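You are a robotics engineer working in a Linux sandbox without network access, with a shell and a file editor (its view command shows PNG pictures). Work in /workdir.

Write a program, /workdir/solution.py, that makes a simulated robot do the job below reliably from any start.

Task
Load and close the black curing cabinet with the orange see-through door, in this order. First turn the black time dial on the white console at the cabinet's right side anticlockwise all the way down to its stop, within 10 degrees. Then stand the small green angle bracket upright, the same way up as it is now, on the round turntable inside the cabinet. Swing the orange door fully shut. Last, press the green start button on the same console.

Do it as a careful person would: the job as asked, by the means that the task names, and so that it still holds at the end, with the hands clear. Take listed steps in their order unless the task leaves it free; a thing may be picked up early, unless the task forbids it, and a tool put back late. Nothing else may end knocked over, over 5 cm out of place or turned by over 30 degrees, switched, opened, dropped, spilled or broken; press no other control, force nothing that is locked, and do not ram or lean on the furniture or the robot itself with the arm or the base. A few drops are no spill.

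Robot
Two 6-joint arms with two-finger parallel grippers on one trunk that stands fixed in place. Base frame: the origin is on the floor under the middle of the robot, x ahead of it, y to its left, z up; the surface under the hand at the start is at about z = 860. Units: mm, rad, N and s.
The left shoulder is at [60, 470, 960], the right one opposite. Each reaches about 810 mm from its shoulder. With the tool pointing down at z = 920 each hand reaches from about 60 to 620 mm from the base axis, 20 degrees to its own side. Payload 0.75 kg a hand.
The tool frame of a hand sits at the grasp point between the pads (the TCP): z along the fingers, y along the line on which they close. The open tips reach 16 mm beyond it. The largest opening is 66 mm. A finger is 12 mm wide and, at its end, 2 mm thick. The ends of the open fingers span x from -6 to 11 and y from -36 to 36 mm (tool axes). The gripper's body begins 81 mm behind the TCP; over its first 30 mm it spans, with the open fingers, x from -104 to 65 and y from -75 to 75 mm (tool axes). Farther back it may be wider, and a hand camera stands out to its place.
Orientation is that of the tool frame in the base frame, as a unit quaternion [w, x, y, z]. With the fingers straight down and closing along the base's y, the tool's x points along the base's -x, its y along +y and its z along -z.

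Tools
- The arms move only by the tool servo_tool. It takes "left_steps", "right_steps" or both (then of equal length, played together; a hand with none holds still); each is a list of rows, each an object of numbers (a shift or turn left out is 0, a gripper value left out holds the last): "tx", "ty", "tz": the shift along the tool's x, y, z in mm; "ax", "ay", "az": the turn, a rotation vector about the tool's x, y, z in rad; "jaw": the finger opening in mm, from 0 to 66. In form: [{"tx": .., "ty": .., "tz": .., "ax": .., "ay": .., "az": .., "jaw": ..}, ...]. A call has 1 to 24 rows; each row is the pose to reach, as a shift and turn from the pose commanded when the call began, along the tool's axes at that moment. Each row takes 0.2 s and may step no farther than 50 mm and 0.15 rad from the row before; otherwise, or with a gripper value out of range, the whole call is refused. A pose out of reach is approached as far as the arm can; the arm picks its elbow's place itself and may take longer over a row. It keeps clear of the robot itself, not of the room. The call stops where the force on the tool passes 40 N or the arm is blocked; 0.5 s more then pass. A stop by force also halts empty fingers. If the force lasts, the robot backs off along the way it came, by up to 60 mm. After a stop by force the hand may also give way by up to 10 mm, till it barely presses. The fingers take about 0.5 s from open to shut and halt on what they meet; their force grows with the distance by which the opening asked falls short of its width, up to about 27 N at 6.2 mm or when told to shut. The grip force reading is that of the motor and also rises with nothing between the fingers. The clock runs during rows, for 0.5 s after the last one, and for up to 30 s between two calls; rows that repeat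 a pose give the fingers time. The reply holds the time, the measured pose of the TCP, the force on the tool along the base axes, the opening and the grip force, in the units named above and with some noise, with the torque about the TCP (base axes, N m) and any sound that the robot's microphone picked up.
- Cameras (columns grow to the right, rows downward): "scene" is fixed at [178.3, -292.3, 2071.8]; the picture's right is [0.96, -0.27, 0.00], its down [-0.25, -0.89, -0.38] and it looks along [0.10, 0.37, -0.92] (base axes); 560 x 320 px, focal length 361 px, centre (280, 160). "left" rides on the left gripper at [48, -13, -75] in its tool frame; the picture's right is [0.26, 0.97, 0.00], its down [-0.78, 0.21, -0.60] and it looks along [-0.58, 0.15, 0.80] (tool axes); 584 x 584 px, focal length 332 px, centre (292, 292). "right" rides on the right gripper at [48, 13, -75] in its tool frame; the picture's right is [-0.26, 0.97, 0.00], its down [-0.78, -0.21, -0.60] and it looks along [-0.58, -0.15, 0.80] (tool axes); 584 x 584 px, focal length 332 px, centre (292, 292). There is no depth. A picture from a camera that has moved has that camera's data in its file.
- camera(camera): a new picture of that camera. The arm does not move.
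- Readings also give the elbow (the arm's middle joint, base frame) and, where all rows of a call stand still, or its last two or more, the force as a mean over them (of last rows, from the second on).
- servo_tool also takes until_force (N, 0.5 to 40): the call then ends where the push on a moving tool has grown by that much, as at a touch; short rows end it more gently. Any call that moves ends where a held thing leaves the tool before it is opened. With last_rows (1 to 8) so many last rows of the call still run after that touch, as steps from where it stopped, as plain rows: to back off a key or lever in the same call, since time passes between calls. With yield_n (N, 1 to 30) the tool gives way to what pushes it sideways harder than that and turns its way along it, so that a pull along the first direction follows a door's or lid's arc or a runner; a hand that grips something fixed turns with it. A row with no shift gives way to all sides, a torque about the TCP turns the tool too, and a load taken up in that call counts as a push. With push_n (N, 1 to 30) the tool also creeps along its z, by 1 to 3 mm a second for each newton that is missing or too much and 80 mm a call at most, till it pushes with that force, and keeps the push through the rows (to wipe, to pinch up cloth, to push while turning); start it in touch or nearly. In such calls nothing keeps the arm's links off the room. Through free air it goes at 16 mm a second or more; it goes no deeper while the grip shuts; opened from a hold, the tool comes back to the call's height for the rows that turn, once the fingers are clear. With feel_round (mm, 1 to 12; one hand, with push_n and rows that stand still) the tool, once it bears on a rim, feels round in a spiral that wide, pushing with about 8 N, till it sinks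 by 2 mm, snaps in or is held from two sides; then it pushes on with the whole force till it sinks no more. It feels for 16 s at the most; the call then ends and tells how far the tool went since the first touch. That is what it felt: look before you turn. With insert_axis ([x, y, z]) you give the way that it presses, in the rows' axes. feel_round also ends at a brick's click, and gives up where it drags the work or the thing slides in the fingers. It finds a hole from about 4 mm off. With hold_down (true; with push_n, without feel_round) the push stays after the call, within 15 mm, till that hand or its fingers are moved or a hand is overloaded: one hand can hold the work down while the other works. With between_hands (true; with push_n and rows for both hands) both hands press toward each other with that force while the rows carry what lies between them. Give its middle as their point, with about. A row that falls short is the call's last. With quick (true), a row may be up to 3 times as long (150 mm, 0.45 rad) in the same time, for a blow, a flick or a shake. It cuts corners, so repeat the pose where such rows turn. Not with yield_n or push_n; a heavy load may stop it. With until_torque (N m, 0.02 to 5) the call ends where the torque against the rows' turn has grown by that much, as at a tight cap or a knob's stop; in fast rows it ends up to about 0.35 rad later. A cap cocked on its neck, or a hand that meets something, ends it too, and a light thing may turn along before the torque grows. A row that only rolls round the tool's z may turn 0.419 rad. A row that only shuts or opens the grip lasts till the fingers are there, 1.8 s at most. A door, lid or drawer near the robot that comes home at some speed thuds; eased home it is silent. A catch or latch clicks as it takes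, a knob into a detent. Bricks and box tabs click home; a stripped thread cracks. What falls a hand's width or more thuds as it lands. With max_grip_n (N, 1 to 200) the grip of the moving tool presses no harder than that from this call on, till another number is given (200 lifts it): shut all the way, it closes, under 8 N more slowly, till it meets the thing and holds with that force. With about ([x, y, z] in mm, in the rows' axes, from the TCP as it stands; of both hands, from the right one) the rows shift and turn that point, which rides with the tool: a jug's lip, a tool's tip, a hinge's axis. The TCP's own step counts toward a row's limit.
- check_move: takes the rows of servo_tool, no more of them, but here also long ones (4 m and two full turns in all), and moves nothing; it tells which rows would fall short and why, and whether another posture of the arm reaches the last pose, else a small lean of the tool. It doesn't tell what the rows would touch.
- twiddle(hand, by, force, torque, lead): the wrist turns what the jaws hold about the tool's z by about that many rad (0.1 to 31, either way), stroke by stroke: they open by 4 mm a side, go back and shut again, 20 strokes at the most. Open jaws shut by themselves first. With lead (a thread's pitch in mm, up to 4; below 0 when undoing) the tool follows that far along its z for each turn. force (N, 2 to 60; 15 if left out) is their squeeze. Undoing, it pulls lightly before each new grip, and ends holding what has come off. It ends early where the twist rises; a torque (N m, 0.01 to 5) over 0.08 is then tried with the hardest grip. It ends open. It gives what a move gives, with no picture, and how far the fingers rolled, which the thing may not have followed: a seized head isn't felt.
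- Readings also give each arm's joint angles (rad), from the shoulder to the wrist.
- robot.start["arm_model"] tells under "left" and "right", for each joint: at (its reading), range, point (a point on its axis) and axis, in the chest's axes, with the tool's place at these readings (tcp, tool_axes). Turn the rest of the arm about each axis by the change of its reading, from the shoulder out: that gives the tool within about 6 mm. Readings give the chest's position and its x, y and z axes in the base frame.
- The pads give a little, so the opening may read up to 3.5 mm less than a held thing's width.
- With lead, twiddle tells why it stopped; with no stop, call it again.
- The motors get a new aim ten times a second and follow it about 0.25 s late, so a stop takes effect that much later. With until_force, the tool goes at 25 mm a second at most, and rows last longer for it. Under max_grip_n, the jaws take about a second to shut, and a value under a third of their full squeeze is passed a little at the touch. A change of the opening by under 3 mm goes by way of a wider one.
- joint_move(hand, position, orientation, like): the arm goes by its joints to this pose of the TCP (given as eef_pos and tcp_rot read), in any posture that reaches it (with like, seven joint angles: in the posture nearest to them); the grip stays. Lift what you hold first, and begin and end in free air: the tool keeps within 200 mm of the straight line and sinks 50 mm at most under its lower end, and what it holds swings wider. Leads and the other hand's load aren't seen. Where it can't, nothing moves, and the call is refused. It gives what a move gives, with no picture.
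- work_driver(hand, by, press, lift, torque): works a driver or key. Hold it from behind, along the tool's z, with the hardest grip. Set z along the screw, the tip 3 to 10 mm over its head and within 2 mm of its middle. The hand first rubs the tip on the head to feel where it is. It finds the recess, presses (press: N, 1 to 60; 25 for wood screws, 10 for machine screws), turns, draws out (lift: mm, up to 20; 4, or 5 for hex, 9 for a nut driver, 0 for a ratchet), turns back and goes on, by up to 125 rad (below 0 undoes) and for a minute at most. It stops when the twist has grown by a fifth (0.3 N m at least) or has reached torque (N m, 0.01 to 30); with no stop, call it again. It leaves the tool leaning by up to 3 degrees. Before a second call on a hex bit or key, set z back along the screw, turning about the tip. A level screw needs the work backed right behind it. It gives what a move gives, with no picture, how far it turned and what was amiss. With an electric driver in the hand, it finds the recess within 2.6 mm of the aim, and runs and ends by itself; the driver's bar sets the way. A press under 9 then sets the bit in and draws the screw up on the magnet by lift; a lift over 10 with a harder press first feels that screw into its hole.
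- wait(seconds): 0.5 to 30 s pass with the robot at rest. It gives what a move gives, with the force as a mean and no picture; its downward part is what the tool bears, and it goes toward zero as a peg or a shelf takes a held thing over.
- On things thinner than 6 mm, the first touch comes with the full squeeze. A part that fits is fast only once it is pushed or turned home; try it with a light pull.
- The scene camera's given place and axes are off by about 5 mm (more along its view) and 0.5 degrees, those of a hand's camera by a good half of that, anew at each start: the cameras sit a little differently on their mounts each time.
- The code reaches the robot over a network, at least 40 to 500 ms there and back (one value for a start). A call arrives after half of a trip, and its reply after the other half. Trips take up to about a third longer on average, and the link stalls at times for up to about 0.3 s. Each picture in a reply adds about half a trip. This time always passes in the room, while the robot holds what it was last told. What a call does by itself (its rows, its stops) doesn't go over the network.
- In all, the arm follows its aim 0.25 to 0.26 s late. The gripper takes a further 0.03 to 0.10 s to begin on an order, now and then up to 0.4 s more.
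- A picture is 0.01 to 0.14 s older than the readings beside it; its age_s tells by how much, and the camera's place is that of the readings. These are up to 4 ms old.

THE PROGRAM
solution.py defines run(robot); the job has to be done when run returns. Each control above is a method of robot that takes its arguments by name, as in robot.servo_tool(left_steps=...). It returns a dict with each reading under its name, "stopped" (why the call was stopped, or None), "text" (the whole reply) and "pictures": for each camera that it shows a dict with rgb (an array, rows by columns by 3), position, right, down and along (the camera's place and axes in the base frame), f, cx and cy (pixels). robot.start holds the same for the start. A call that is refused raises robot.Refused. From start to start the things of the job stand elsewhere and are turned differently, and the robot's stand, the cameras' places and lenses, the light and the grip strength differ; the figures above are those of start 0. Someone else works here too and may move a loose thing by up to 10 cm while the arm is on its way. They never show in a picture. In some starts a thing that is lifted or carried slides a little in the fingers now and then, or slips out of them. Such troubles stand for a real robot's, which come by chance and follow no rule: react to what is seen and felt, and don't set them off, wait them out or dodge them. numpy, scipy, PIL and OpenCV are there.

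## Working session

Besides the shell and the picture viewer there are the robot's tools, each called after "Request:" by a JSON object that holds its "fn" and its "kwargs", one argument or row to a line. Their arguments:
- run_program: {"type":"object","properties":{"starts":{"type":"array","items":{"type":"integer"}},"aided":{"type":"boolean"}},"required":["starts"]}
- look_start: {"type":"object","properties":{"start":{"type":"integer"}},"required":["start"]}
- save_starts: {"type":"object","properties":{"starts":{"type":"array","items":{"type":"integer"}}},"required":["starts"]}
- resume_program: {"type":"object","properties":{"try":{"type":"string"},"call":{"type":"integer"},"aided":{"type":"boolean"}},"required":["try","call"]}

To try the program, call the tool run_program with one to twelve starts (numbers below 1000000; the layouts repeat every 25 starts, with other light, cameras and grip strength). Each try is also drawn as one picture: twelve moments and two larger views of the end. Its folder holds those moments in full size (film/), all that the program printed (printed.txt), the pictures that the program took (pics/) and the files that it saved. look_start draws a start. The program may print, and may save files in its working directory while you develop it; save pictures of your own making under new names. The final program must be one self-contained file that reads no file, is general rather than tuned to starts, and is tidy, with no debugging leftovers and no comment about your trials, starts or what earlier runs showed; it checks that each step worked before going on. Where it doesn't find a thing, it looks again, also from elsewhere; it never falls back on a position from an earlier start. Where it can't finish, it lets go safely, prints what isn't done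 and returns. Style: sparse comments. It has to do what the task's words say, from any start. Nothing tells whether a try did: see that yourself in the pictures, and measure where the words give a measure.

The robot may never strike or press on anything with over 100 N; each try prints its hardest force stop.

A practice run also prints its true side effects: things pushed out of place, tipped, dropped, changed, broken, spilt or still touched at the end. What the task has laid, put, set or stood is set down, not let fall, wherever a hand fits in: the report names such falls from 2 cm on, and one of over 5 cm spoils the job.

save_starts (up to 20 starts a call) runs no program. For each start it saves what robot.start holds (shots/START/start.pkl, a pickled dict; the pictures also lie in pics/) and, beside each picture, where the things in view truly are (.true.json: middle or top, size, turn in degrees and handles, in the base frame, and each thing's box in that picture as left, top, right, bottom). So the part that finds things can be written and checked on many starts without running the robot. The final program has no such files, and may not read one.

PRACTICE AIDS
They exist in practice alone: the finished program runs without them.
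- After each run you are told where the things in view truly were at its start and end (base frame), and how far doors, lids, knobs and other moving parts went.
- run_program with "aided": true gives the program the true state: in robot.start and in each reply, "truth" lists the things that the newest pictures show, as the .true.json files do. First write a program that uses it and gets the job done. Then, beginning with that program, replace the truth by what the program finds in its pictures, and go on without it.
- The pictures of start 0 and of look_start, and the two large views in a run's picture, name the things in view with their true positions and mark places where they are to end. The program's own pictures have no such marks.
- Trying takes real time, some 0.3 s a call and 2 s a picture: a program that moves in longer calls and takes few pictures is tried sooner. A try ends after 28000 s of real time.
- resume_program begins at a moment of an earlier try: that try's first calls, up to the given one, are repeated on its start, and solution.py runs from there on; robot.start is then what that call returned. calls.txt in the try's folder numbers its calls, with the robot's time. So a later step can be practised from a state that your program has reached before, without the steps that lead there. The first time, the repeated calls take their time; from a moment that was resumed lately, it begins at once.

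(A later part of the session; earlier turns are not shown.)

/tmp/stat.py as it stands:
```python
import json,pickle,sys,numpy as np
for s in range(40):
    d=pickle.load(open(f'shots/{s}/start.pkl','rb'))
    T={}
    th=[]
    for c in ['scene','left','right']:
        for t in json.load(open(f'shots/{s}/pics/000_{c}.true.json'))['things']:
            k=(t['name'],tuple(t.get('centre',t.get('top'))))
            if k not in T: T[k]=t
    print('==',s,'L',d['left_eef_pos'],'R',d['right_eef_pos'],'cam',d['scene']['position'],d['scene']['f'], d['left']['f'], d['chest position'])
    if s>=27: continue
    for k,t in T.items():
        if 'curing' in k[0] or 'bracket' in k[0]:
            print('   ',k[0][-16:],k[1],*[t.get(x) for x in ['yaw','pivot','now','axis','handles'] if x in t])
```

```bash
cd /workdir; sed -i "s/d\['scene'\]/d['pictures']['scene']/g; s/d\['left'\]/d['pictures']['left']/g" /tmp/stat.py; python3 /tmp/stat.py; python3 -c "
import pickle
d=pickle.load(open('shots/0/start.pkl','rb')); print(d.keys())"
```

```text
== 0 L [268.4, 231.0, 1155.2] R [381.6, -644.0, 1098.7] cam [ 178.3 -292.3 2071.8] 360.9 332.2 [0.0, 0.1, 959.8]
    abinet time dial (534.0, 40.0, 925.0) [542.0, 40.0, 918.0] 100.0 [0.74, 0.0, -0.67] [[529.0, 40.0, 929.0]]
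    resin bracket (455.0, -194.0, 878.0) -143.0
     turntable plate (630.0, 260.0, 882.0) -90.0
    ing cabinet door (386.0, 396.0, 991.0) [506.0, 378.0, 860.0] 100.0 [0.0, 0.0, -1.0] [[309.0, 449.0, 991.0]]
    resin bracket (395.0, 353.0, 878.0) -95.0
    net power switch (536.0, 107.0, 931.0) [542.0, 107.0, 918.0] 44.0 [0.0, 1.0, 0.0] [[533.0, 107.0, 936.0]]
== 1 L [288.3, 34.8, 1108.5] R [306.0, -284.5, 1111.6] cam [ 589.3 -302.4 2251.4] 426.7 332.2 [-0.1, 0.0, 960.0]
    abinet time dial (534.0, -260.0, 925.0) [542.0, -260.0, 918.0] 100.0 [0.74, 0.0, -0.67] [[529.0, -260.0, 929.0]]
    resin bracket (439.0, -224.0, 878.0) -24.0
     turntable plate (630.0, -40.0, 882.0) -90.0
    ing cabinet door (386.0, 96.0, 991.0) [506.0, 78.0, 860.0] 100.0 [0.0, 0.0, -1.0] [[309.0, 149.0, 991.0]]
    net start button (538.0, -327.0, 921.0) -0.0 [0.74, 0.0, -0.67] [[535.0, -327.0, 924.0]]
    resin bracket (427.0, 170.0, 878.0) -95.0
    resin bracket (427.0, 350.0, 878.0) -88.0
    abinet turntable (630.0, -40.0, 878.0) [630.0, -40.0, 874.0] 0.0 [0.0, 0.0, 1.0]
== 2 L [300.4, 469.6, 1158.0] R [264.7, -323.7, 1182.5] cam [ 251.5  387.4 1915.2] 421.0 332.2 [0.1, -0.1, 959.9]
    abinet time dial (484.0, -310.0, 925.0) [492.0, -310.0, 918.0] 100.0 [0.74, 0.0, -0.67] [[479.0, -310.0, 929.0]]
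    resin bracket (288.0, -285.0, 878.0) 157.0
    ing cabinet door (336.0, 46.0, 991.0) [456.0, 28.0, 860.0] 100.0 [0.0, 0.0, -1.0] [[259.0, 99.0, 991.0]]
    net start button (488.0, -377.0, 921.0) -0.0 [0.74, 0.0, -0.67] [[485.0, -377.0, 924.0]]
    net power switch (486.0, -243.0, 931.0) [492.0, -243.0, 918.0] 44.0 [0.0, 1.0, 0.0] [[483.0, -243.0, 936.0]]
    resin bracket (446.0, 300.0, 878.0) -88.0
== 3 L [291.2, 202.2, 1110.4] R [300.6, -469.8, 1158.2] cam [ 192.5  179.8 1984. ] 349.7 332.2 [-0.1, 0.1, 960.0]
    abinet time dial (484.0, -10.0, 925.0) [492.0, -10.0, 918.0] 100.0 [0.74, 0.0, -0.67] [[479.0, -10.0, 929.0]]
    resin bracket (351.0, 1.0, 878.0) 42.0
     turntable plate (580.0, 210.0, 882.0) -90.0
    ing cabinet door (336.0, 346.0, 991.0) [456.0, 328.0, 860.0] 100.0 [0.0, 0.0, -1.0] [[259.0, 399.0, 991.0]]
    abinet turntable (580.0, 210.0, 878.0) [580.0, 210.0, 874.0] 0.0 [0.0, 0.0, 1.0]
    resin bracket (345.0, 527.0, 878.0) -95.0
== 4 L [396.7, 469.8, 1107.5] R [259.7, -361.3, 1111.4] cam [ 328.3  196.5 1975.9] 412.1 332.2 [0.1, -0.1, 960.1]
    abinet time dial (534.0, -310.0, 925.0) [542.0, -310.0, 918.0] 100.0 [0.74, 0.0, -0.67] [[529.0, -310.0, 929.0]]
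    resin bracket (366.0, -395.0, 878.0) 58.0
    ing cabinet door (386.0, 46.0, 991.0) [506.0, 28.0, 860.0] 100.0 [0.0, 0.0, -1.0] [[309.0, 99.0, 991.0]]
    net start button (538.0, -377.0, 921.0) -0.0 [0.74, 0.0, -0.67] [[535.0, -377.0, 924.0]]
    net power switch (536.0, -243.0, 931.0) [542.0, -243.0, 918.0] 44.0 [0.0, 1.0, 0.0] [[533.0, -243.0, 936.0]]
    resin bracket (395.0, 164.0, 878.0) -88.0
    resin bracket (395.0, -16.0, 878.0) -95.0
== 5 L [287.0, 43.5, 1108.7] R [298.0, -191.6, 1131.5] cam [ 443.6  -93.8 1927.4] 344.7 332.2 [0.1, 0.2, 959.9]
    abinet time dial (484.0, -210.0, 925.0) [492.0, -210.0, 918.0] 100.0 [0.74, 0.0, -0.67] [[479.0, -210.0, 929.0]]
    resin bracket (371.0, -26.0, 878.0) 15.0
     turntable plate (580.0, 10.0, 882.0) -90.0
    ing cabinet door (336.0, 146.0, 991.0) [456.0, 128.0, 860.0] 100.0 [0.0, 0.0, -1.0] [[259.0, 199.0, 991.0]]
    net start button (488.0, -277.0, 921.0) -0.0 [0.74, 0.0, -0.67] [[485.0, -277.0, 924.0]]
    net power switch (486.0, -143.0, 931.0) [492.0, -143.0, 918.0] 44.0 [0.0, 1.0, 0.0] [[483.0, -143.0, 936.0]]
    abinet turntable (580.0, 10.0, 878.0) [580.0, 10.0, 874.0] 0.0 [0.0, 0.0, 1.0]
    resin bracket (345.0, 355.0, 878.0) -95.0
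== 6 L [300.7, 469.7, 1158.3] R [315.7, -444.0, 1175.9] cam [ 190.3  178.6 1993. ] 309.8 332.2 [0.0, -0.0, 960.2]
    abinet time dial (584.0, -360.0, 925.0) [592.0, -360.0, 918.0] 100.0 [0.74, 0.0, -0.67] [[579.0, -360.0, 929.0]]
    resin bracket (507.0, -515.0, 878.0) -120.0
    ing cabinet door (436.0, -4.0, 991.0) [556.0, -22.0, 860.0] 100.0 [0.0, 0.0, -1.0] [[359.0, 49.0, 991.0]]
    net start button (588.0, -427.0, 921.0) -0.0 [0.74, 0.0, -0.67] [[585.0, -427.0, 924.0]]
    resin bracket (445.0, 209.0, 878.0) -88.0
== 7 L [292.7, 200.2, 1110.5] R [287.6, -38.9, 1108.5] cam [-381.9  575.7 1187.3] 439.6 332.2 [0.1, -0.1, 960.1]
    abinet time dial (484.0, -10.0, 925.0) [492.0, -10.0, 918.0] 100.0 [0.74, 0.0, -0.67] [[479.0, -10.0, 929.0]]
    resin bracket (311.0, -47.0, 878.0) -97.0
     turntable plate (580.0, 210.0, 882.0) -90.0
    ing cabinet door (336.0, 346.0, 991.0) [456.0, 328.0, 860.0] 100.0 [0.0, 0.0, -1.0] [[259.0, 399.0, 991.0]]
    net start button (488.0, -77.0, 921.0) -0.0 [0.74, 0.0, -0.67] [[485.0, -77.0, 924.0]]
    net power switch (486.0, 57.0, 931.0) [492.0, 57.0, 918.0] 44.0 [0.0, 1.0, 0.0] [[483.0, 57.0, 936.0]]
    resin bracket (345.0, 470.0, 878.0) -95.0
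    abinet turntable (580.0, 210.0, 878.0) [580.0, 210.0, 874.0] 0.0 [0.0, 0.0, 1.0]
== 8 L [300.7, 470.0, 1158.4] R [281.1, -310.1, 1189.0] cam [ 266.2  270.1 1956.2] 439.6 332.2 [-0.0, -0.1, 959.9]
    abinet time dial (484.0, -310.0, 925.0) [492.0, -310.0, 918.0] 100.0 [0.74, 0.0, -0.67] [[479.0, -310.0, 929.0]]
    resin bracket (339.0, -149.0, 878.0) -69.0
    ing cabinet door (336.0, 46.0, 991.0) [456.0, 28.0, 860.0] 100.0 [0.0, 0.0, -1.0] [[259.0, 99.0, 991.0]]
    net start button (488.0, -377.0, 921.0) -0.0 [0.74, 0.0, -0.67] [[485.0, -377.0, 924.0]]
    resin bracket (345.0, 408.0, 878.0) -88.0
    net power switch (486.0, -243.0, 931.0) [492.0, -243.0, 918.0] 44.0 [0.0, 1.0, 0.0] [[483.0, -243.0, 936.0]]
    resin bracket (345.0, 228.0, 878.0) -95.0
== 9 L [396.6, 470.9, 1106.9] R [340.8, -387.6, 1111.9] cam [ 200.9  291.7 1916.9] 327.4 332.2 [-0.3, -0.1, 960.0]
    abinet time dial (584.0, -310.0, 925.0) [592.0, -310.0, 918.0] 100.0 [0.74, 0.0, -0.67] [[579.0, -310.0, 929.0]]
    resin bracket (497.0, -268.0, 878.0) 109.0
    ing cabinet door (436.0, 46.0, 991.0) [556.0, 28.0, 860.0] 100.0 [0.0, 0.0, -1.0] [[359.0, 99.0, 991.0]]
    net start button (588.0, -377.0, 921.0) -0.0 [0.74, 0.0, -0.67] [[585.0, -377.0, 924.0]]
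    resin bracket (445.0, 372.0, 878.0) -88.0
    resin bracket (445.0, 192.0, 878.0) -95.0
== 10 L [288.7, 34.0, 1108.5] R [287.2, -207.0, 1111.1] cam [ 484.7  207.4 1901.5] 439.6 332.2 [-0.1, 0.0, 960.1]
    abinet time dial (484.0, -210.0, 925.0) [492.0, -210.0, 918.0] 100.0 [0.74, 0.0, -0.67] [[479.0, -210.0, 929.0]]
    resin bracket (369.0, -230.0, 878.0) -162.0
     turntable plate (580.0, 10.0, 882.0) -90.0
    ing cabinet door (336.0, 146.0, 991.0) [456.0, 128.0, 860.0] 100.0 [0.0, 0.0, -1.0] [[259.0, 199.0, 991.0]]
    net start button (488.0, -277.0, 921.0) -0.0 [0.74, 0.0, -0.67] [[485.0, -277.0, 924.0]]
    net power switch (486.0, -143.0, 931.0) [492.0, -143.0, 918.0] 44.0 [0.0, 1.0, 0.0] [[483.0, -143.0, 936.0]]
    resin bracket (345.0, 263.0, 878.0) -95.0
    abinet turntable (580.0, 10.0, 878.0) [580.0, 10.0, 874.0] 0.0 [0.0, 0.0, 1.0]
== 11 L [396.5, 470.5, 1106.3] R [328.5, -259.0, 1109.9] cam [ 274.1  395.6 1887.2] 404.2 332.2 [0.1, 0.1, 960.1]
    abinet time dial (534.0, -260.0, 925.0) [542.0, -260.0, 918.0] 100.0 [0.74, 0.0, -0.67] [[529.0, -260.0, 929.0]]
    resin bracket (383.0, -336.0, 878.0) -20.0
    ing cabinet door (386.0, 96.0, 991.0) [506.0, 78.0, 860.0] 100.0 [0.0, 0.0, -1.0] [[309.0, 149.0, 991.0]]
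    net start button (538.0, -327.0, 921.0) -0.0 [0.74, 0.0, -0.67] [[535.0, -327.0, 924.0]]
    resin bracket (395.0, 396.0, 878.0) -88.0
    net power switch (536.0, -193.0, 931.0) [542.0, -193.0, 918.0] 44.0 [0.0, 1.0, 0.0] [[533.0, -193.0, 936.0]]
    resin bracket (395.0, 216.0, 878.0) -95.0
    abinet turntable (630.0, -40.0, 878.0) [630.0, -40.0, 874.0] 0.0 [0.0, 0.0, 1.0]
== 12 L [288.5, 32.8, 1108.3] R [292.6, -299.2, 1183.4] cam [ 150.7  276.  2207.3] 416.2 332.2 [-0.2, 0.0, 960.2]
    abinet time dial (584.0, -310.0, 925.0) [592.0, -310.0, 918.0] 100.0 [0.74, 0.0, -0.67] [[579.0, -310.0, 929.0]]
    resin bracket (494.0, -313.0, 878.0) 17.0
     turntable plate (680.0, -90.0, 882.0) -90.0
    ing cabinet door (436.0, 46.0, 991.0) [556.0, 28.0, 860.0] 100.0 [0.0, 0.0, -1.0] [[359.0, 99.0, 991.0]]
    net start button (588.0, -377.0, 921.0) -0.0 [0.74, 0.0, -0.67] [[585.0, -377.0, 924.0]]
    resin bracket (445.0, 170.0, 878.0) -95.0
    net power switch (586.0, -243.0, 931.0) [592.0, -243.0, 918.0] 44.0 [0.0, 1.0, 0.0] [[583.0, -243.0, 936.0]]
    resin bracket (445.0, 350.0, 878.0) -88.0
== 13 L [396.6, 470.4, 1105.6] R [330.7, -256.7, 1111.0] cam [ 219.5  483.3 2242.6] 439.6 332.2 [-0.2, -0.1, 959.7]
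    abinet time dial (484.0, -210.0, 925.0) [492.0, -210.0, 918.0] 100.0 [0.74, 0.0, -0.67] [[479.0, -210.0, 929.0]]
    resin bracket (397.0, -375.0, 878.0) -13.0
    ing cabinet door (336.0, 146.0, 991.0) [456.0, 128.0, 860.0] 100.0 [0.0, 0.0, -1.0] [[259.0, 199.0, 991.0]]
    net start button (488.0, -277.0, 921.0) -0.0 [0.74, 0.0, -0.67] [[485.0, -277.0, 924.0]]
    resin bracket (345.0, 355.0, 878.0) -88.0
    resin bracket (345.0, 175.0, 878.0) -95.0
    abinet turntable (580.0, 10.0, 878.0) [580.0, 10.0, 874.0] 0.0 [0.0, 0.0, 1.0]
== 14 L [288.4, 34.0, 1111.5] R [305.5, -286.2, 1111.5] cam [ 340.8  300.8 2227.4] 439.6 332.2 [0.0, -0.1, 959.8]
    abinet time dial (584.0, -310.0, 925.0) [592.0, -310.0, 918.0] 100.0 [0.74, 0.0, -0.67] [[579.0, -310.0, 929.0]]
    resin bracket (424.0, -155.0, 878.0) 138.0
     turntable plate (680.0, -90.0, 882.0) -90.0
    ing cabinet door (436.0, 46.0, 991.0) [556.0, 28.0, 860.0] 100.0 [0.0, 0.0, -1.0] [[359.0, 99.0, 991.0]]
    net start button (588.0, -377.0, 921.0) -0.0 [0.74, 0.0, -0.67] [[585.0, -377.0, 924.0]]
    resin bracket (445.0, 195.0, 878.0) -95.0
    net power switch (586.0, -243.0, 931.0) [592.0, -243.0, 918.0] 44.0 [0.0, 1.0, 0.0] [[583.0, -243.0, 936.0]]
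== 15 L [397.1, 470.6, 1106.0] R [309.7, -281.1, 1110.7] cam [ 260.9  245.6 1948.1] 331.4 332.2 [-0.0, 0.0, 960.1]
    abinet time dial (584.0, -310.0, 925.0) [592.0, -310.0, 918.0] 100.0 [0.74, 0.0, -0.67] [[579.0, -310.0, 929.0]]
    resin bracket (420.0, -235.0, 878.0) -54.0
    ing cabinet door (436.0, 46.0, 991.0) [556.0, 28.0, 860.0] 100.0 [0.0, 0.0, -1.0] [[359.0, 99.0, 991.0]]
    net start button (588.0, -377.0, 921.0) -0.0 [0.74, 0.0, -0.67] [[585.0, -377.0, 924.0]]
    resin bracket (445.0, 258.0, 878.0) -88.0
    net power switch (586.0, -243.0, 931.0) [592.0, -243.0, 918.0] 44.0 [0.0, 1.0, 0.0] [[583.0, -243.0, 936.0]]
== 16 L [300.7, 469.7, 1158.0] R [324.1, -373.2, 1167.7] cam [ 293.3  224.7 1958.5] 346.7 332.2 [0.0, 0.1, 960.1]
    abinet time dial (584.0, -310.0, 925.0) [592.0, -310.0, 918.0] 100.0 [0.74, 0.0, -0.67] [[579.0, -310.0, 929.0]]
    resin bracket (447.0, -255.0, 878.0) 135.0
    ing cabinet door (436.0, 46.0, 991.0) [556.0, 28.0, 860.0] 100.0 [0.0, 0.0, -1.0] [[359.0, 99.0, 991.0]]
    net start button (588.0, -377.0, 921.0) -0.0 [0.74, 0.0, -0.67] [[585.0, -377.0, 924.0]]
    resin bracket (517.0, 300.0, 878.0) -88.0
== 17 L [288.9, 33.3, 1110.8] R [322.0, -267.1, 1111.1] cam [ 338.7 -296.9 1929.2] 345.9 332.2 [-0.0, -0.0, 960.0]
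    abinet time dial (534.0, -260.0, 925.0) [542.0, -260.0, 918.0] 100.0 [0.74, 0.0, -0.67] [[529.0, -260.0, 929.0]]
    resin bracket (410.0, -341.0, 878.0) 21.0
     turntable plate (630.0, -40.0, 882.0) -90.0
    ing cabinet door (386.0, 96.0, 991.0) [506.0, 78.0, 860.0] 100.0 [0.0, 0.0, -1.0] [[309.0, 149.0, 991.0]]
    net start button (538.0, -327.0, 921.0) -0.0 [0.74, 0.0, -0.67] [[535.0, -327.0, 924.0]]
    net power switch (536.0, -193.0, 931.0) [542.0, -193.0, 918.0] 44.0 [0.0, 1.0, 0.0] [[533.0, -193.0, 936.0]]
    resin bracket (362.0, 350.0, 878.0) -88.0
    abinet turntable (630.0, -40.0, 878.0) [630.0, -40.0, 874.0] 0.0 [0.0, 0.0, 1.0]
== 18 L [284.2, 57.7, 1108.8] R [295.8, -194.8, 1110.3] cam [ 128.   357.1 2219.1] 436.7 332.2 [0.1, 0.0, 959.9]
    abinet time dial (484.0, -210.0, 925.0) [492.0, -210.0, 918.0] 100.0 [0.74, 0.0, -0.67] [[479.0, -210.0, 929.0]]
    resin bracket (393.0, -207.0, 878.0) 176.0
     turntable plate (580.0, 10.0, 882.0) -90.0
    ing cabinet door (336.0, 146.0, 991.0) [456.0, 128.0, 860.0] 100.0 [0.0, 0.0, -1.0] [[259.0, 199.0, 991.0]]
    net start button (488.0, -277.0, 921.0) -0.0 [0.74, 0.0, -0.67] [[485.0, -277.0, 924.0]]
    net power switch (486.0, -143.0, 931.0) [492.0, -143.0, 918.0] 44.0 [0.0, 1.0, 0.0] [[483.0, -143.0, 936.0]]
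    resin bracket (416.0, 220.0, 878.0) -95.0
    abinet turntable (580.0, 10.0, 878.0) [580.0, 10.0, 874.0] 0.0 [0.0, 0.0, 1.0]
    resin bracket (416.0, 400.0, 878.0) -88.0
== 19 L [300.3, 470.0, 1157.7] R [298.4, -374.9, 1182.0] cam [ 112.4  246.9 1936.3] 311.0 332.2 [-0.0, -0.1, 960.0]
    abinet time dial (484.0, -310.0, 925.0) [492.0, -310.0, 918.0] 100.0 [0.74, 0.0, -0.67] [[479.0, -310.0, 929.0]]
    resin bracket (405.0, -205.0, 878.0) -72.0
    ing cabinet door (336.0, 46.0, 991.0) [456.0, 28.0, 860.0] 100.0 [0.0, 0.0, -1.0] [[259.0, 99.0, 991.0]]
    net start button (488.0, -377.0, 921.0) -0.0 [0.74, 0.0, -0.67] [[485.0, -377.0, 924.0]]
    resin bracket (345.0, 401.0, 878.0) -88.0
    net power switch (486.0, -243.0, 931.0) [492.0, -243.0, 918.0] 44.0 [0.0, 1.0, 0.0] [[483.0, -243.0, 936.0]]
    resin bracket (345.0, 221.0, 878.0) -95.0
== 20 L [300.6, 470.2, 1157.6] R [315.6, -275.2, 1160.9] cam [ 358.3  338.1 1923. ] 439.6 332.2 [0.2, -0.2, 960.1]
    abinet time dial (534.0, -260.0, 925.0) [542.0, -260.0, 918.0] 100.0 [0.74, 0.0, -0.67] [[529.0, -260.0, 929.0]]
    resin bracket (390.0, -294.0, 878.0) 98.0
    ing cabinet door (386.0, 96.0, 991.0) [506.0, 78.0, 860.0] 100.0 [0.0, 0.0, -1.0] [[309.0, 149.0, 991.0]]
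    net start button (538.0, -327.0, 921.0) -0.0 [0.74, 0.0, -0.67] [[535.0, -327.0, 924.0]]
    resin bracket (395.0, 404.0, 878.0) -88.0
    net power switch (536.0, -193.0, 931.0) [542.0, -193.0, 918.0] 44.0 [0.0, 1.0, 0.0] [[533.0, -193.0, 936.0]]
    resin bracket (395.0, 224.0, 878.0) -95.0
== 21 L [316.2, 161.0, 1110.0] R [261.6, -125.3, 1110.6] cam [ 332.3 -204.5 1969.5] 325.5 332.2 [-0.1, 0.2, 959.9]
    abinet time dial (634.0, -60.0, 925.0) [642.0, -60.0, 918.0] 100.0 [0.74, 0.0, -0.67] [[629.0, -60.0, 929.0]]
    resin bracket (547.0, -330.0, 878.0) 142.0
     turntable plate (730.0, 160.0, 882.0) -90.0
    ing cabinet door (486.0, 296.0, 991.0) [606.0, 278.0, 860.0] 100.0 [0.0, 0.0, -1.0] [[409.0, 349.0, 991.0]]
    net start button (638.0, -127.0, 921.0) -0.0 [0.74, 0.0, -0.67] [[635.0, -127.0, 924.0]]
    resin bracket (495.0, 244.0, 878.0) -95.0
    net power switch (636.0, 7.0, 931.0) [642.0, 7.0, 918.0] 44.0 [0.0, 1.0, 0.0] [[633.0, 7.0, 936.0]]
== 22 L [287.7, 40.1, 1108.1] R [323.4, -265.3, 1111.0] cam [-323.2 -565.3 1250.2] 439.6 332.2 [-0.0, -0.1, 959.9]
    abinet time dial (484.0, -210.0, 925.0) [492.0, -210.0, 918.0] 100.0 [0.74, 0.0, -0.67] [[479.0, -210.0, 929.0]]
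    resin bracket (380.0, -206.0, 878.0) -58.0
     turntable plate (580.0, 10.0, 882.0) -90.0
    ing cabinet door (336.0, 146.0, 991.0) [456.0, 128.0, 860.0] 100.0 [0.0, 0.0, -1.0] [[259.0, 199.0, 991.0]]
    net start button (488.0, -277.0, 921.0) -0.0 [0.74, 0.0, -0.67] [[485.0, -277.0, 924.0]]
    net power switch (486.0, -143.0, 931.0) [492.0, -143.0, 918.0] 44.0 [0.0, 1.0, 0.0] [[483.0, -143.0, 936.0]]
    resin bracket (345.0, 321.0, 878.0) -95.0
    abinet turntable (580.0, 10.0, 878.0) [580.0, 10.0, 874.0] 0.0 [0.0, 0.0, 1.0]
== 23 L [300.4, 469.8, 1158.0] R [298.7, -292.7, 1174.7] cam [ 218.   357.4 2282. ] 439.6 332.2 [0.2, 0.0, 960.1]
    abinet time dial (534.0, -260.0, 925.0) [542.0, -260.0, 918.0] 100.0 [0.74, 0.0, -0.67] [[529.0, -260.0, 929.0]]
    resin bracket (430.0, -382.0, 878.0) 143.0
    ing cabinet door (386.0, 96.0, 991.0) [506.0, 78.0, 860.0] 100.0 [0.0, 0.0, -1.0] [[309.0, 149.0, 991.0]]
    net start button (538.0, -327.0, 921.0) -0.0 [0.74, 0.0, -0.67] [[535.0, -327.0, 924.0]]
    net power switch (536.0, -193.0, 931.0) [542.0, -193.0, 918.0] 44.0 [0.0, 1.0, 0.0] [[533.0, -193.0, 936.0]]
    resin bracket (483.0, 350.0, 878.0) -88.0
== 24 L [397.1, 469.4, 1127.6] R [278.9, -218.8, 1132.7] cam [ 343.8  308.1 1925.5] 439.6 332.2 [0.0, -0.0, 960.1]
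    abinet time dial (534.0, -260.0, 925.0) [542.0, -260.0, 918.0] 100.0 [0.74, 0.0, -0.67] [[529.0, -260.0, 929.0]]
    resin bracket (381.0, -329.0, 878.0) 114.0
    ing cabinet door (386.0, 96.0, 991.0) [506.0, 78.0, 860.0] 100.0 [0.0, 0.0, -1.0] [[309.0, 149.0, 991.0]]
    net start button (538.0, -327.0, 921.0) -0.0 [0.74, 0.0, -0.67] [[535.0, -327.0, 924.0]]
    net power switch (536.0, -193.0, 931.0) [542.0, -193.0, 918.0] 44.0 [0.0, 1.0, 0.0] [[533.0, -193.0, 936.0]]
    resin bracket (395.0, -12.0, 878.0) -95.0
    resin bracket (395.0, 168.0, 878.0) -88.0
== 25 L [287.0, 207.6, 1110.5] R [300.5, -470.0, 1158.3] cam [-106.   212.6 2276.3] 439.6 332.2 [0.1, 0.0, 960.0]
    abinet time dial (534.0, 40.0, 925.0) [542.0, 40.0, 918.0] 100.0 [0.74, 0.0, -0.67] [[529.0, 40.0, 929.0]]
    resin bracket (455.0, -194.0, 878.0) -143.0
     turntable plate (630.0, 260.0, 882.0) -90.0
    ing cabinet door (386.0, 396.0, 991.0) [506.0, 378.0, 860.0] 100.0 [0.0, 0.0, -1.0] [[309.0, 449.0, 991.0]]
    resin bracket (395.0, 353.0, 878.0) -95.0
    net power switch (536.0, 107.0, 931.0) [542.0, 107.0, 918.0] 44.0 [0.0, 1.0, 0.0] [[533.0, 107.0, 936.0]]
    resin bracket (395.0, 533.0, 878.0) -88.0
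    abinet turntable (630.0, 260.0, 878.0) [630.0, 260.0, 874.0] 0.0 [0.0, 0.0, 1.0]
== 26 L [285.1, 52.2, 1108.9] R [323.7, -264.1, 1111.1] cam [ 319.1 -202.8 1927.9] 335.8 332.2 [0.1, 0.2, 960.0]
    abinet time dial (534.0, -260.0, 925.0) [542.0, -260.0, 918.0] 100.0 [0.74, 0.0, -0.67] [[529.0, -260.0, 929.0]]
    resin bracket (439.0, -224.0, 878.0) -24.0
     turntable plate (630.0, -40.0, 882.0) -90.0
    ing cabinet door (385.0, 94.0, 991.0) [506.0, 78.0, 860.0] 98.9 [0.0, 0.0, -1.0] [[308.0, 146.0, 991.0]]
    net start button (538.0, -327.0, 921.0) -0.0 [0.74, 0.0, -0.67] [[535.0, -327.0, 924.0]]
    net power switch (536.0, -193.0, 931.0) [542.0, -193.0, 918.0] 44.0 [0.0, 1.0, 0.0] [[533.0, -193.0, 936.0]]
    resin bracket (427.0, 350.0, 878.0) -88.0
    abinet turntable (630.0, -40.0, 878.0) [630.0, -40.0, 874.0] 0.0 [0.0, 0.0, 1.0]
== 27 L [300.3, 469.5, 1158.0] R [258.2, -329.4, 1196.7] cam [ 122.8  313.2 1918.9] 369.8 332.2 [0.3, 0.1, 959.9]
== 28 L [342.2, 244.0, 1103.7] R [287.5, -41.3, 1108.1] cam [  61.   168.1 1864.7] 348.4 332.2 [0.0, 0.1, 960.0]
== 29 L [396.7, 470.0, 1106.9] R [316.9, -367.6, 1110.7] cam [-318.6 -344.  1546.1] 439.6 332.2 [0.0, -0.1, 960.0]
== 30 L [291.2, 27.1, 1106.0] R [277.7, -220.1, 1160.0] cam [ 243.3  691.6 2059.1] 439.6 332.2 [0.1, -0.0, 959.9]
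== 31 L [300.4, 470.0, 1158.4] R [294.1, -298.1, 1182.6] cam [ 105.8 -249.2 2335. ] 439.6 332.2 [0.2, 0.1, 959.9]
== 32 L [294.0, 196.4, 1146.1] R [280.7, -74.3, 1109.3] cam [ 398.6  561.6 2179. ] 439.6 332.2 [0.1, 0.1, 960.0]
== 33 L [300.8, 469.7, 1158.3] R [268.3, -320.9, 1198.7] cam [ 188.5  246.9 1952.2] 383.6 332.2 [0.2, -0.1, 960.0]
== 34 L [397.1, 470.6, 1106.9] R [366.2, -359.2, 1111.3] cam [ 107.9  209.7 1912.2] 342.2 332.2 [0.1, -0.0, 960.0]
== 35 L [396.5, 470.5, 1107.2] R [320.3, -269.4, 1110.8] cam [ 143.9  357.1 1883.9] 329.6 332.2 [0.0, 0.2, 960.1]
== 36 L [300.2, 470.2, 1158.4] R [310.4, -281.1, 1166.2] cam [ 346.6  398.1 1891.5] 439.6 332.2 [0.0, 0.0, 959.9]
== 37 L [396.7, 470.6, 1105.9] R [357.1, -398.8, 1110.9] cam [ 207.   430.  2243.3] 439.6 332.2 [0.1, 0.0, 959.8]
== 38 L [396.6, 470.6, 1105.6] R [293.0, -199.8, 1110.9] cam [ 202.4  312.  1927.7] 336.3 332.2 [0.1, 0.1, 960.1]
== 39 L [300.3, 470.6, 1157.6] R [374.9, -405.1, 1143.9] cam [ 128.2  -84.2 1915.9] 423.4 332.2 [-0.1, -0.2, 960.0]
dict_keys(['stopped', 'text', 'clock', 'left_eef_pos', 'left_tcp_rot', 'left_ft_force', 'left_moment', 'left_grip_width', 'left_gripper_force', 'left_joint angles', 'left_elbow', 'right_eef_pos', 'right_tcp_rot', 'right_ft_force', 'right_moment', 'right_grip_width', 'right_gripper_force', 'right_joint angles', 'right_elbow', 'chest position', 'chest axes', 'pictures', 'arm_model'])
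```

```bash
cd /workdir; mkdir -p /tmp/v; cat > /tmp/mont.py <<'E'
import pickle,sys,numpy as np,cv2
cam=sys.argv[1]; ss=list(map(int,sys.argv[2].split(','))); nc=int(sys.argv[3]); sc=float(sys.argv[4])
ims=[]
for s in ss:
    d=pickle.load(open(f'shots/{s}/start.pkl','rb'))
    im=np.ascontiguousarray(d['pictures'][cam]['rgb'][:,:,::-1])
    im=cv2.resize(im,None,fx=sc,fy=sc,interpolation=cv2.INTER_CUBIC if sc>1 else cv2.INTER_AREA)
    cv2.putText(im,str(s),(5,20),0,0.7,(0,255,255),2)
    ims.append(im)
while len(ims)%nc: ims.append(ims[0]*0)
cv2.imwrite(sys.argv[5],np.vstack([np.hstack(ims[i:i+nc]) for i in range(0,len(ims),nc)]))
E
python3 /tmp/mont.py scene 0,1,2,3,4,5,6,7,8,9,10,11 3 1 /tmp/v/a.png; python3 /tmp/mont.py right 1,2,4,5,7,10,11,17,22 3 1 /tmp/v/b.png
```

```text
(no output)
```

View /tmp/v/a.png

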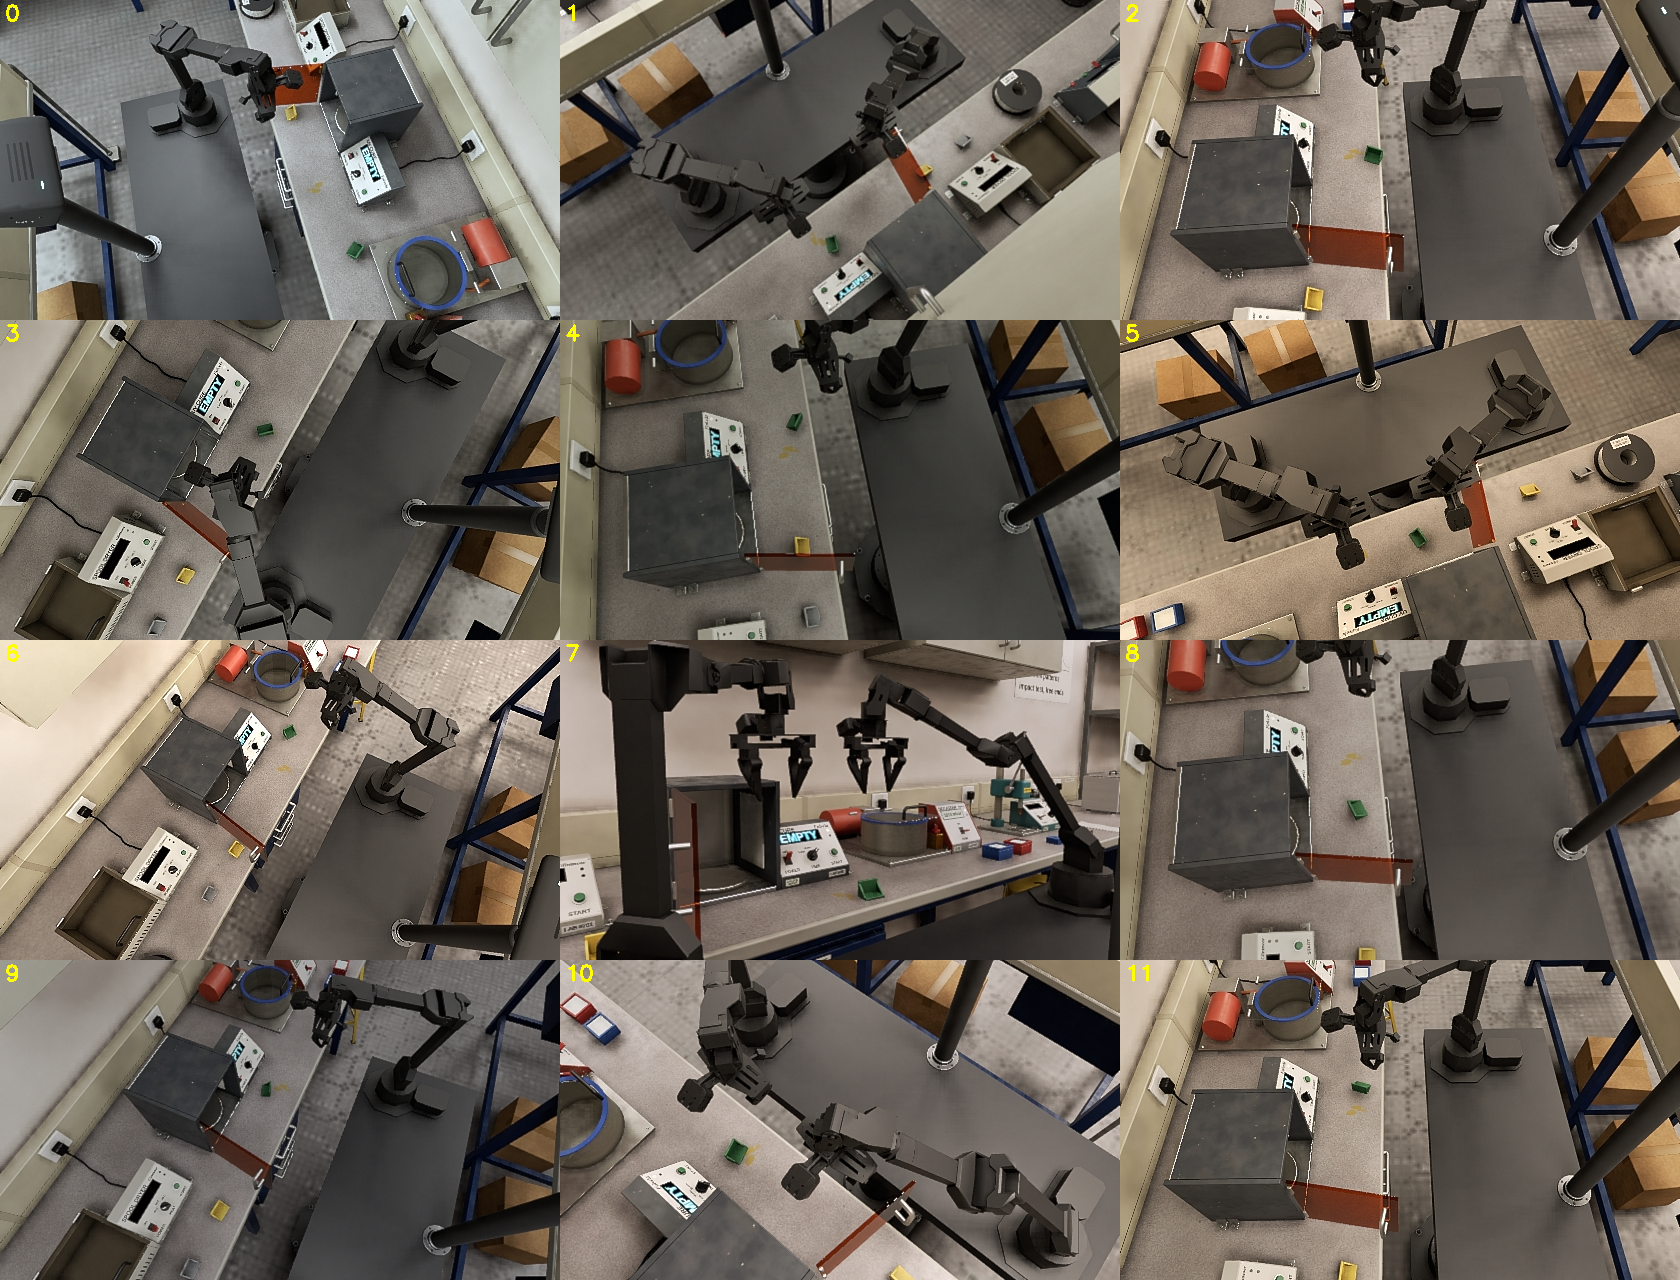

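View /tmp/v/b.png

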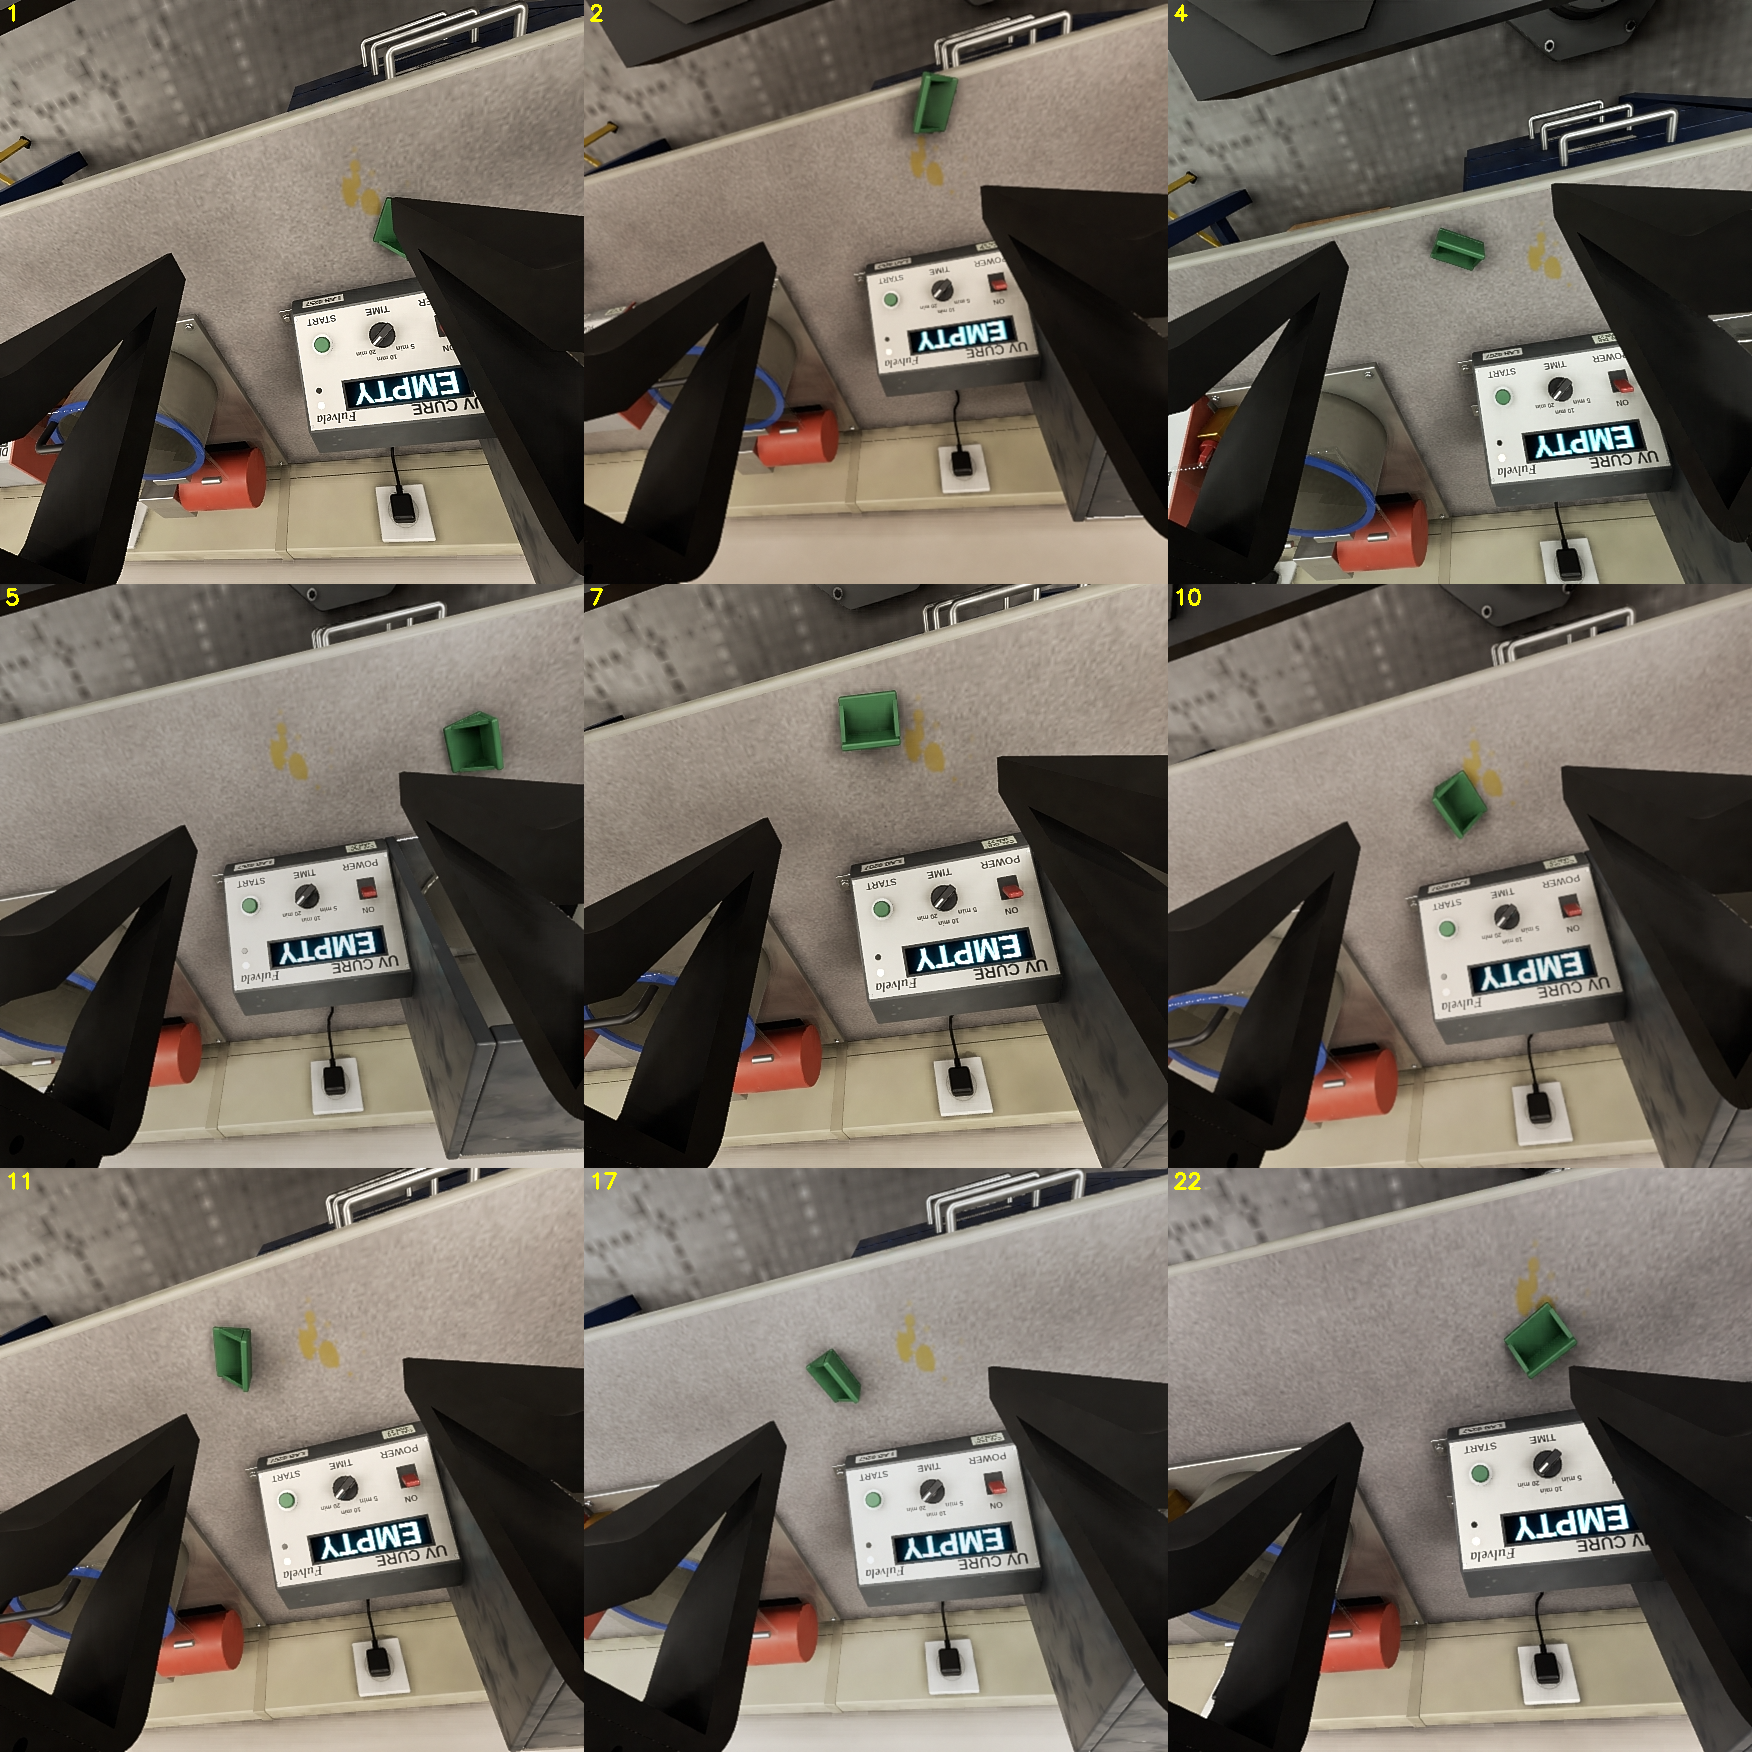

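```bash
cd /workdir; python3 /tmp/mont.py scene 7,22,29 1 2 /tmp/v/a.png
```

```text
(no output)
```

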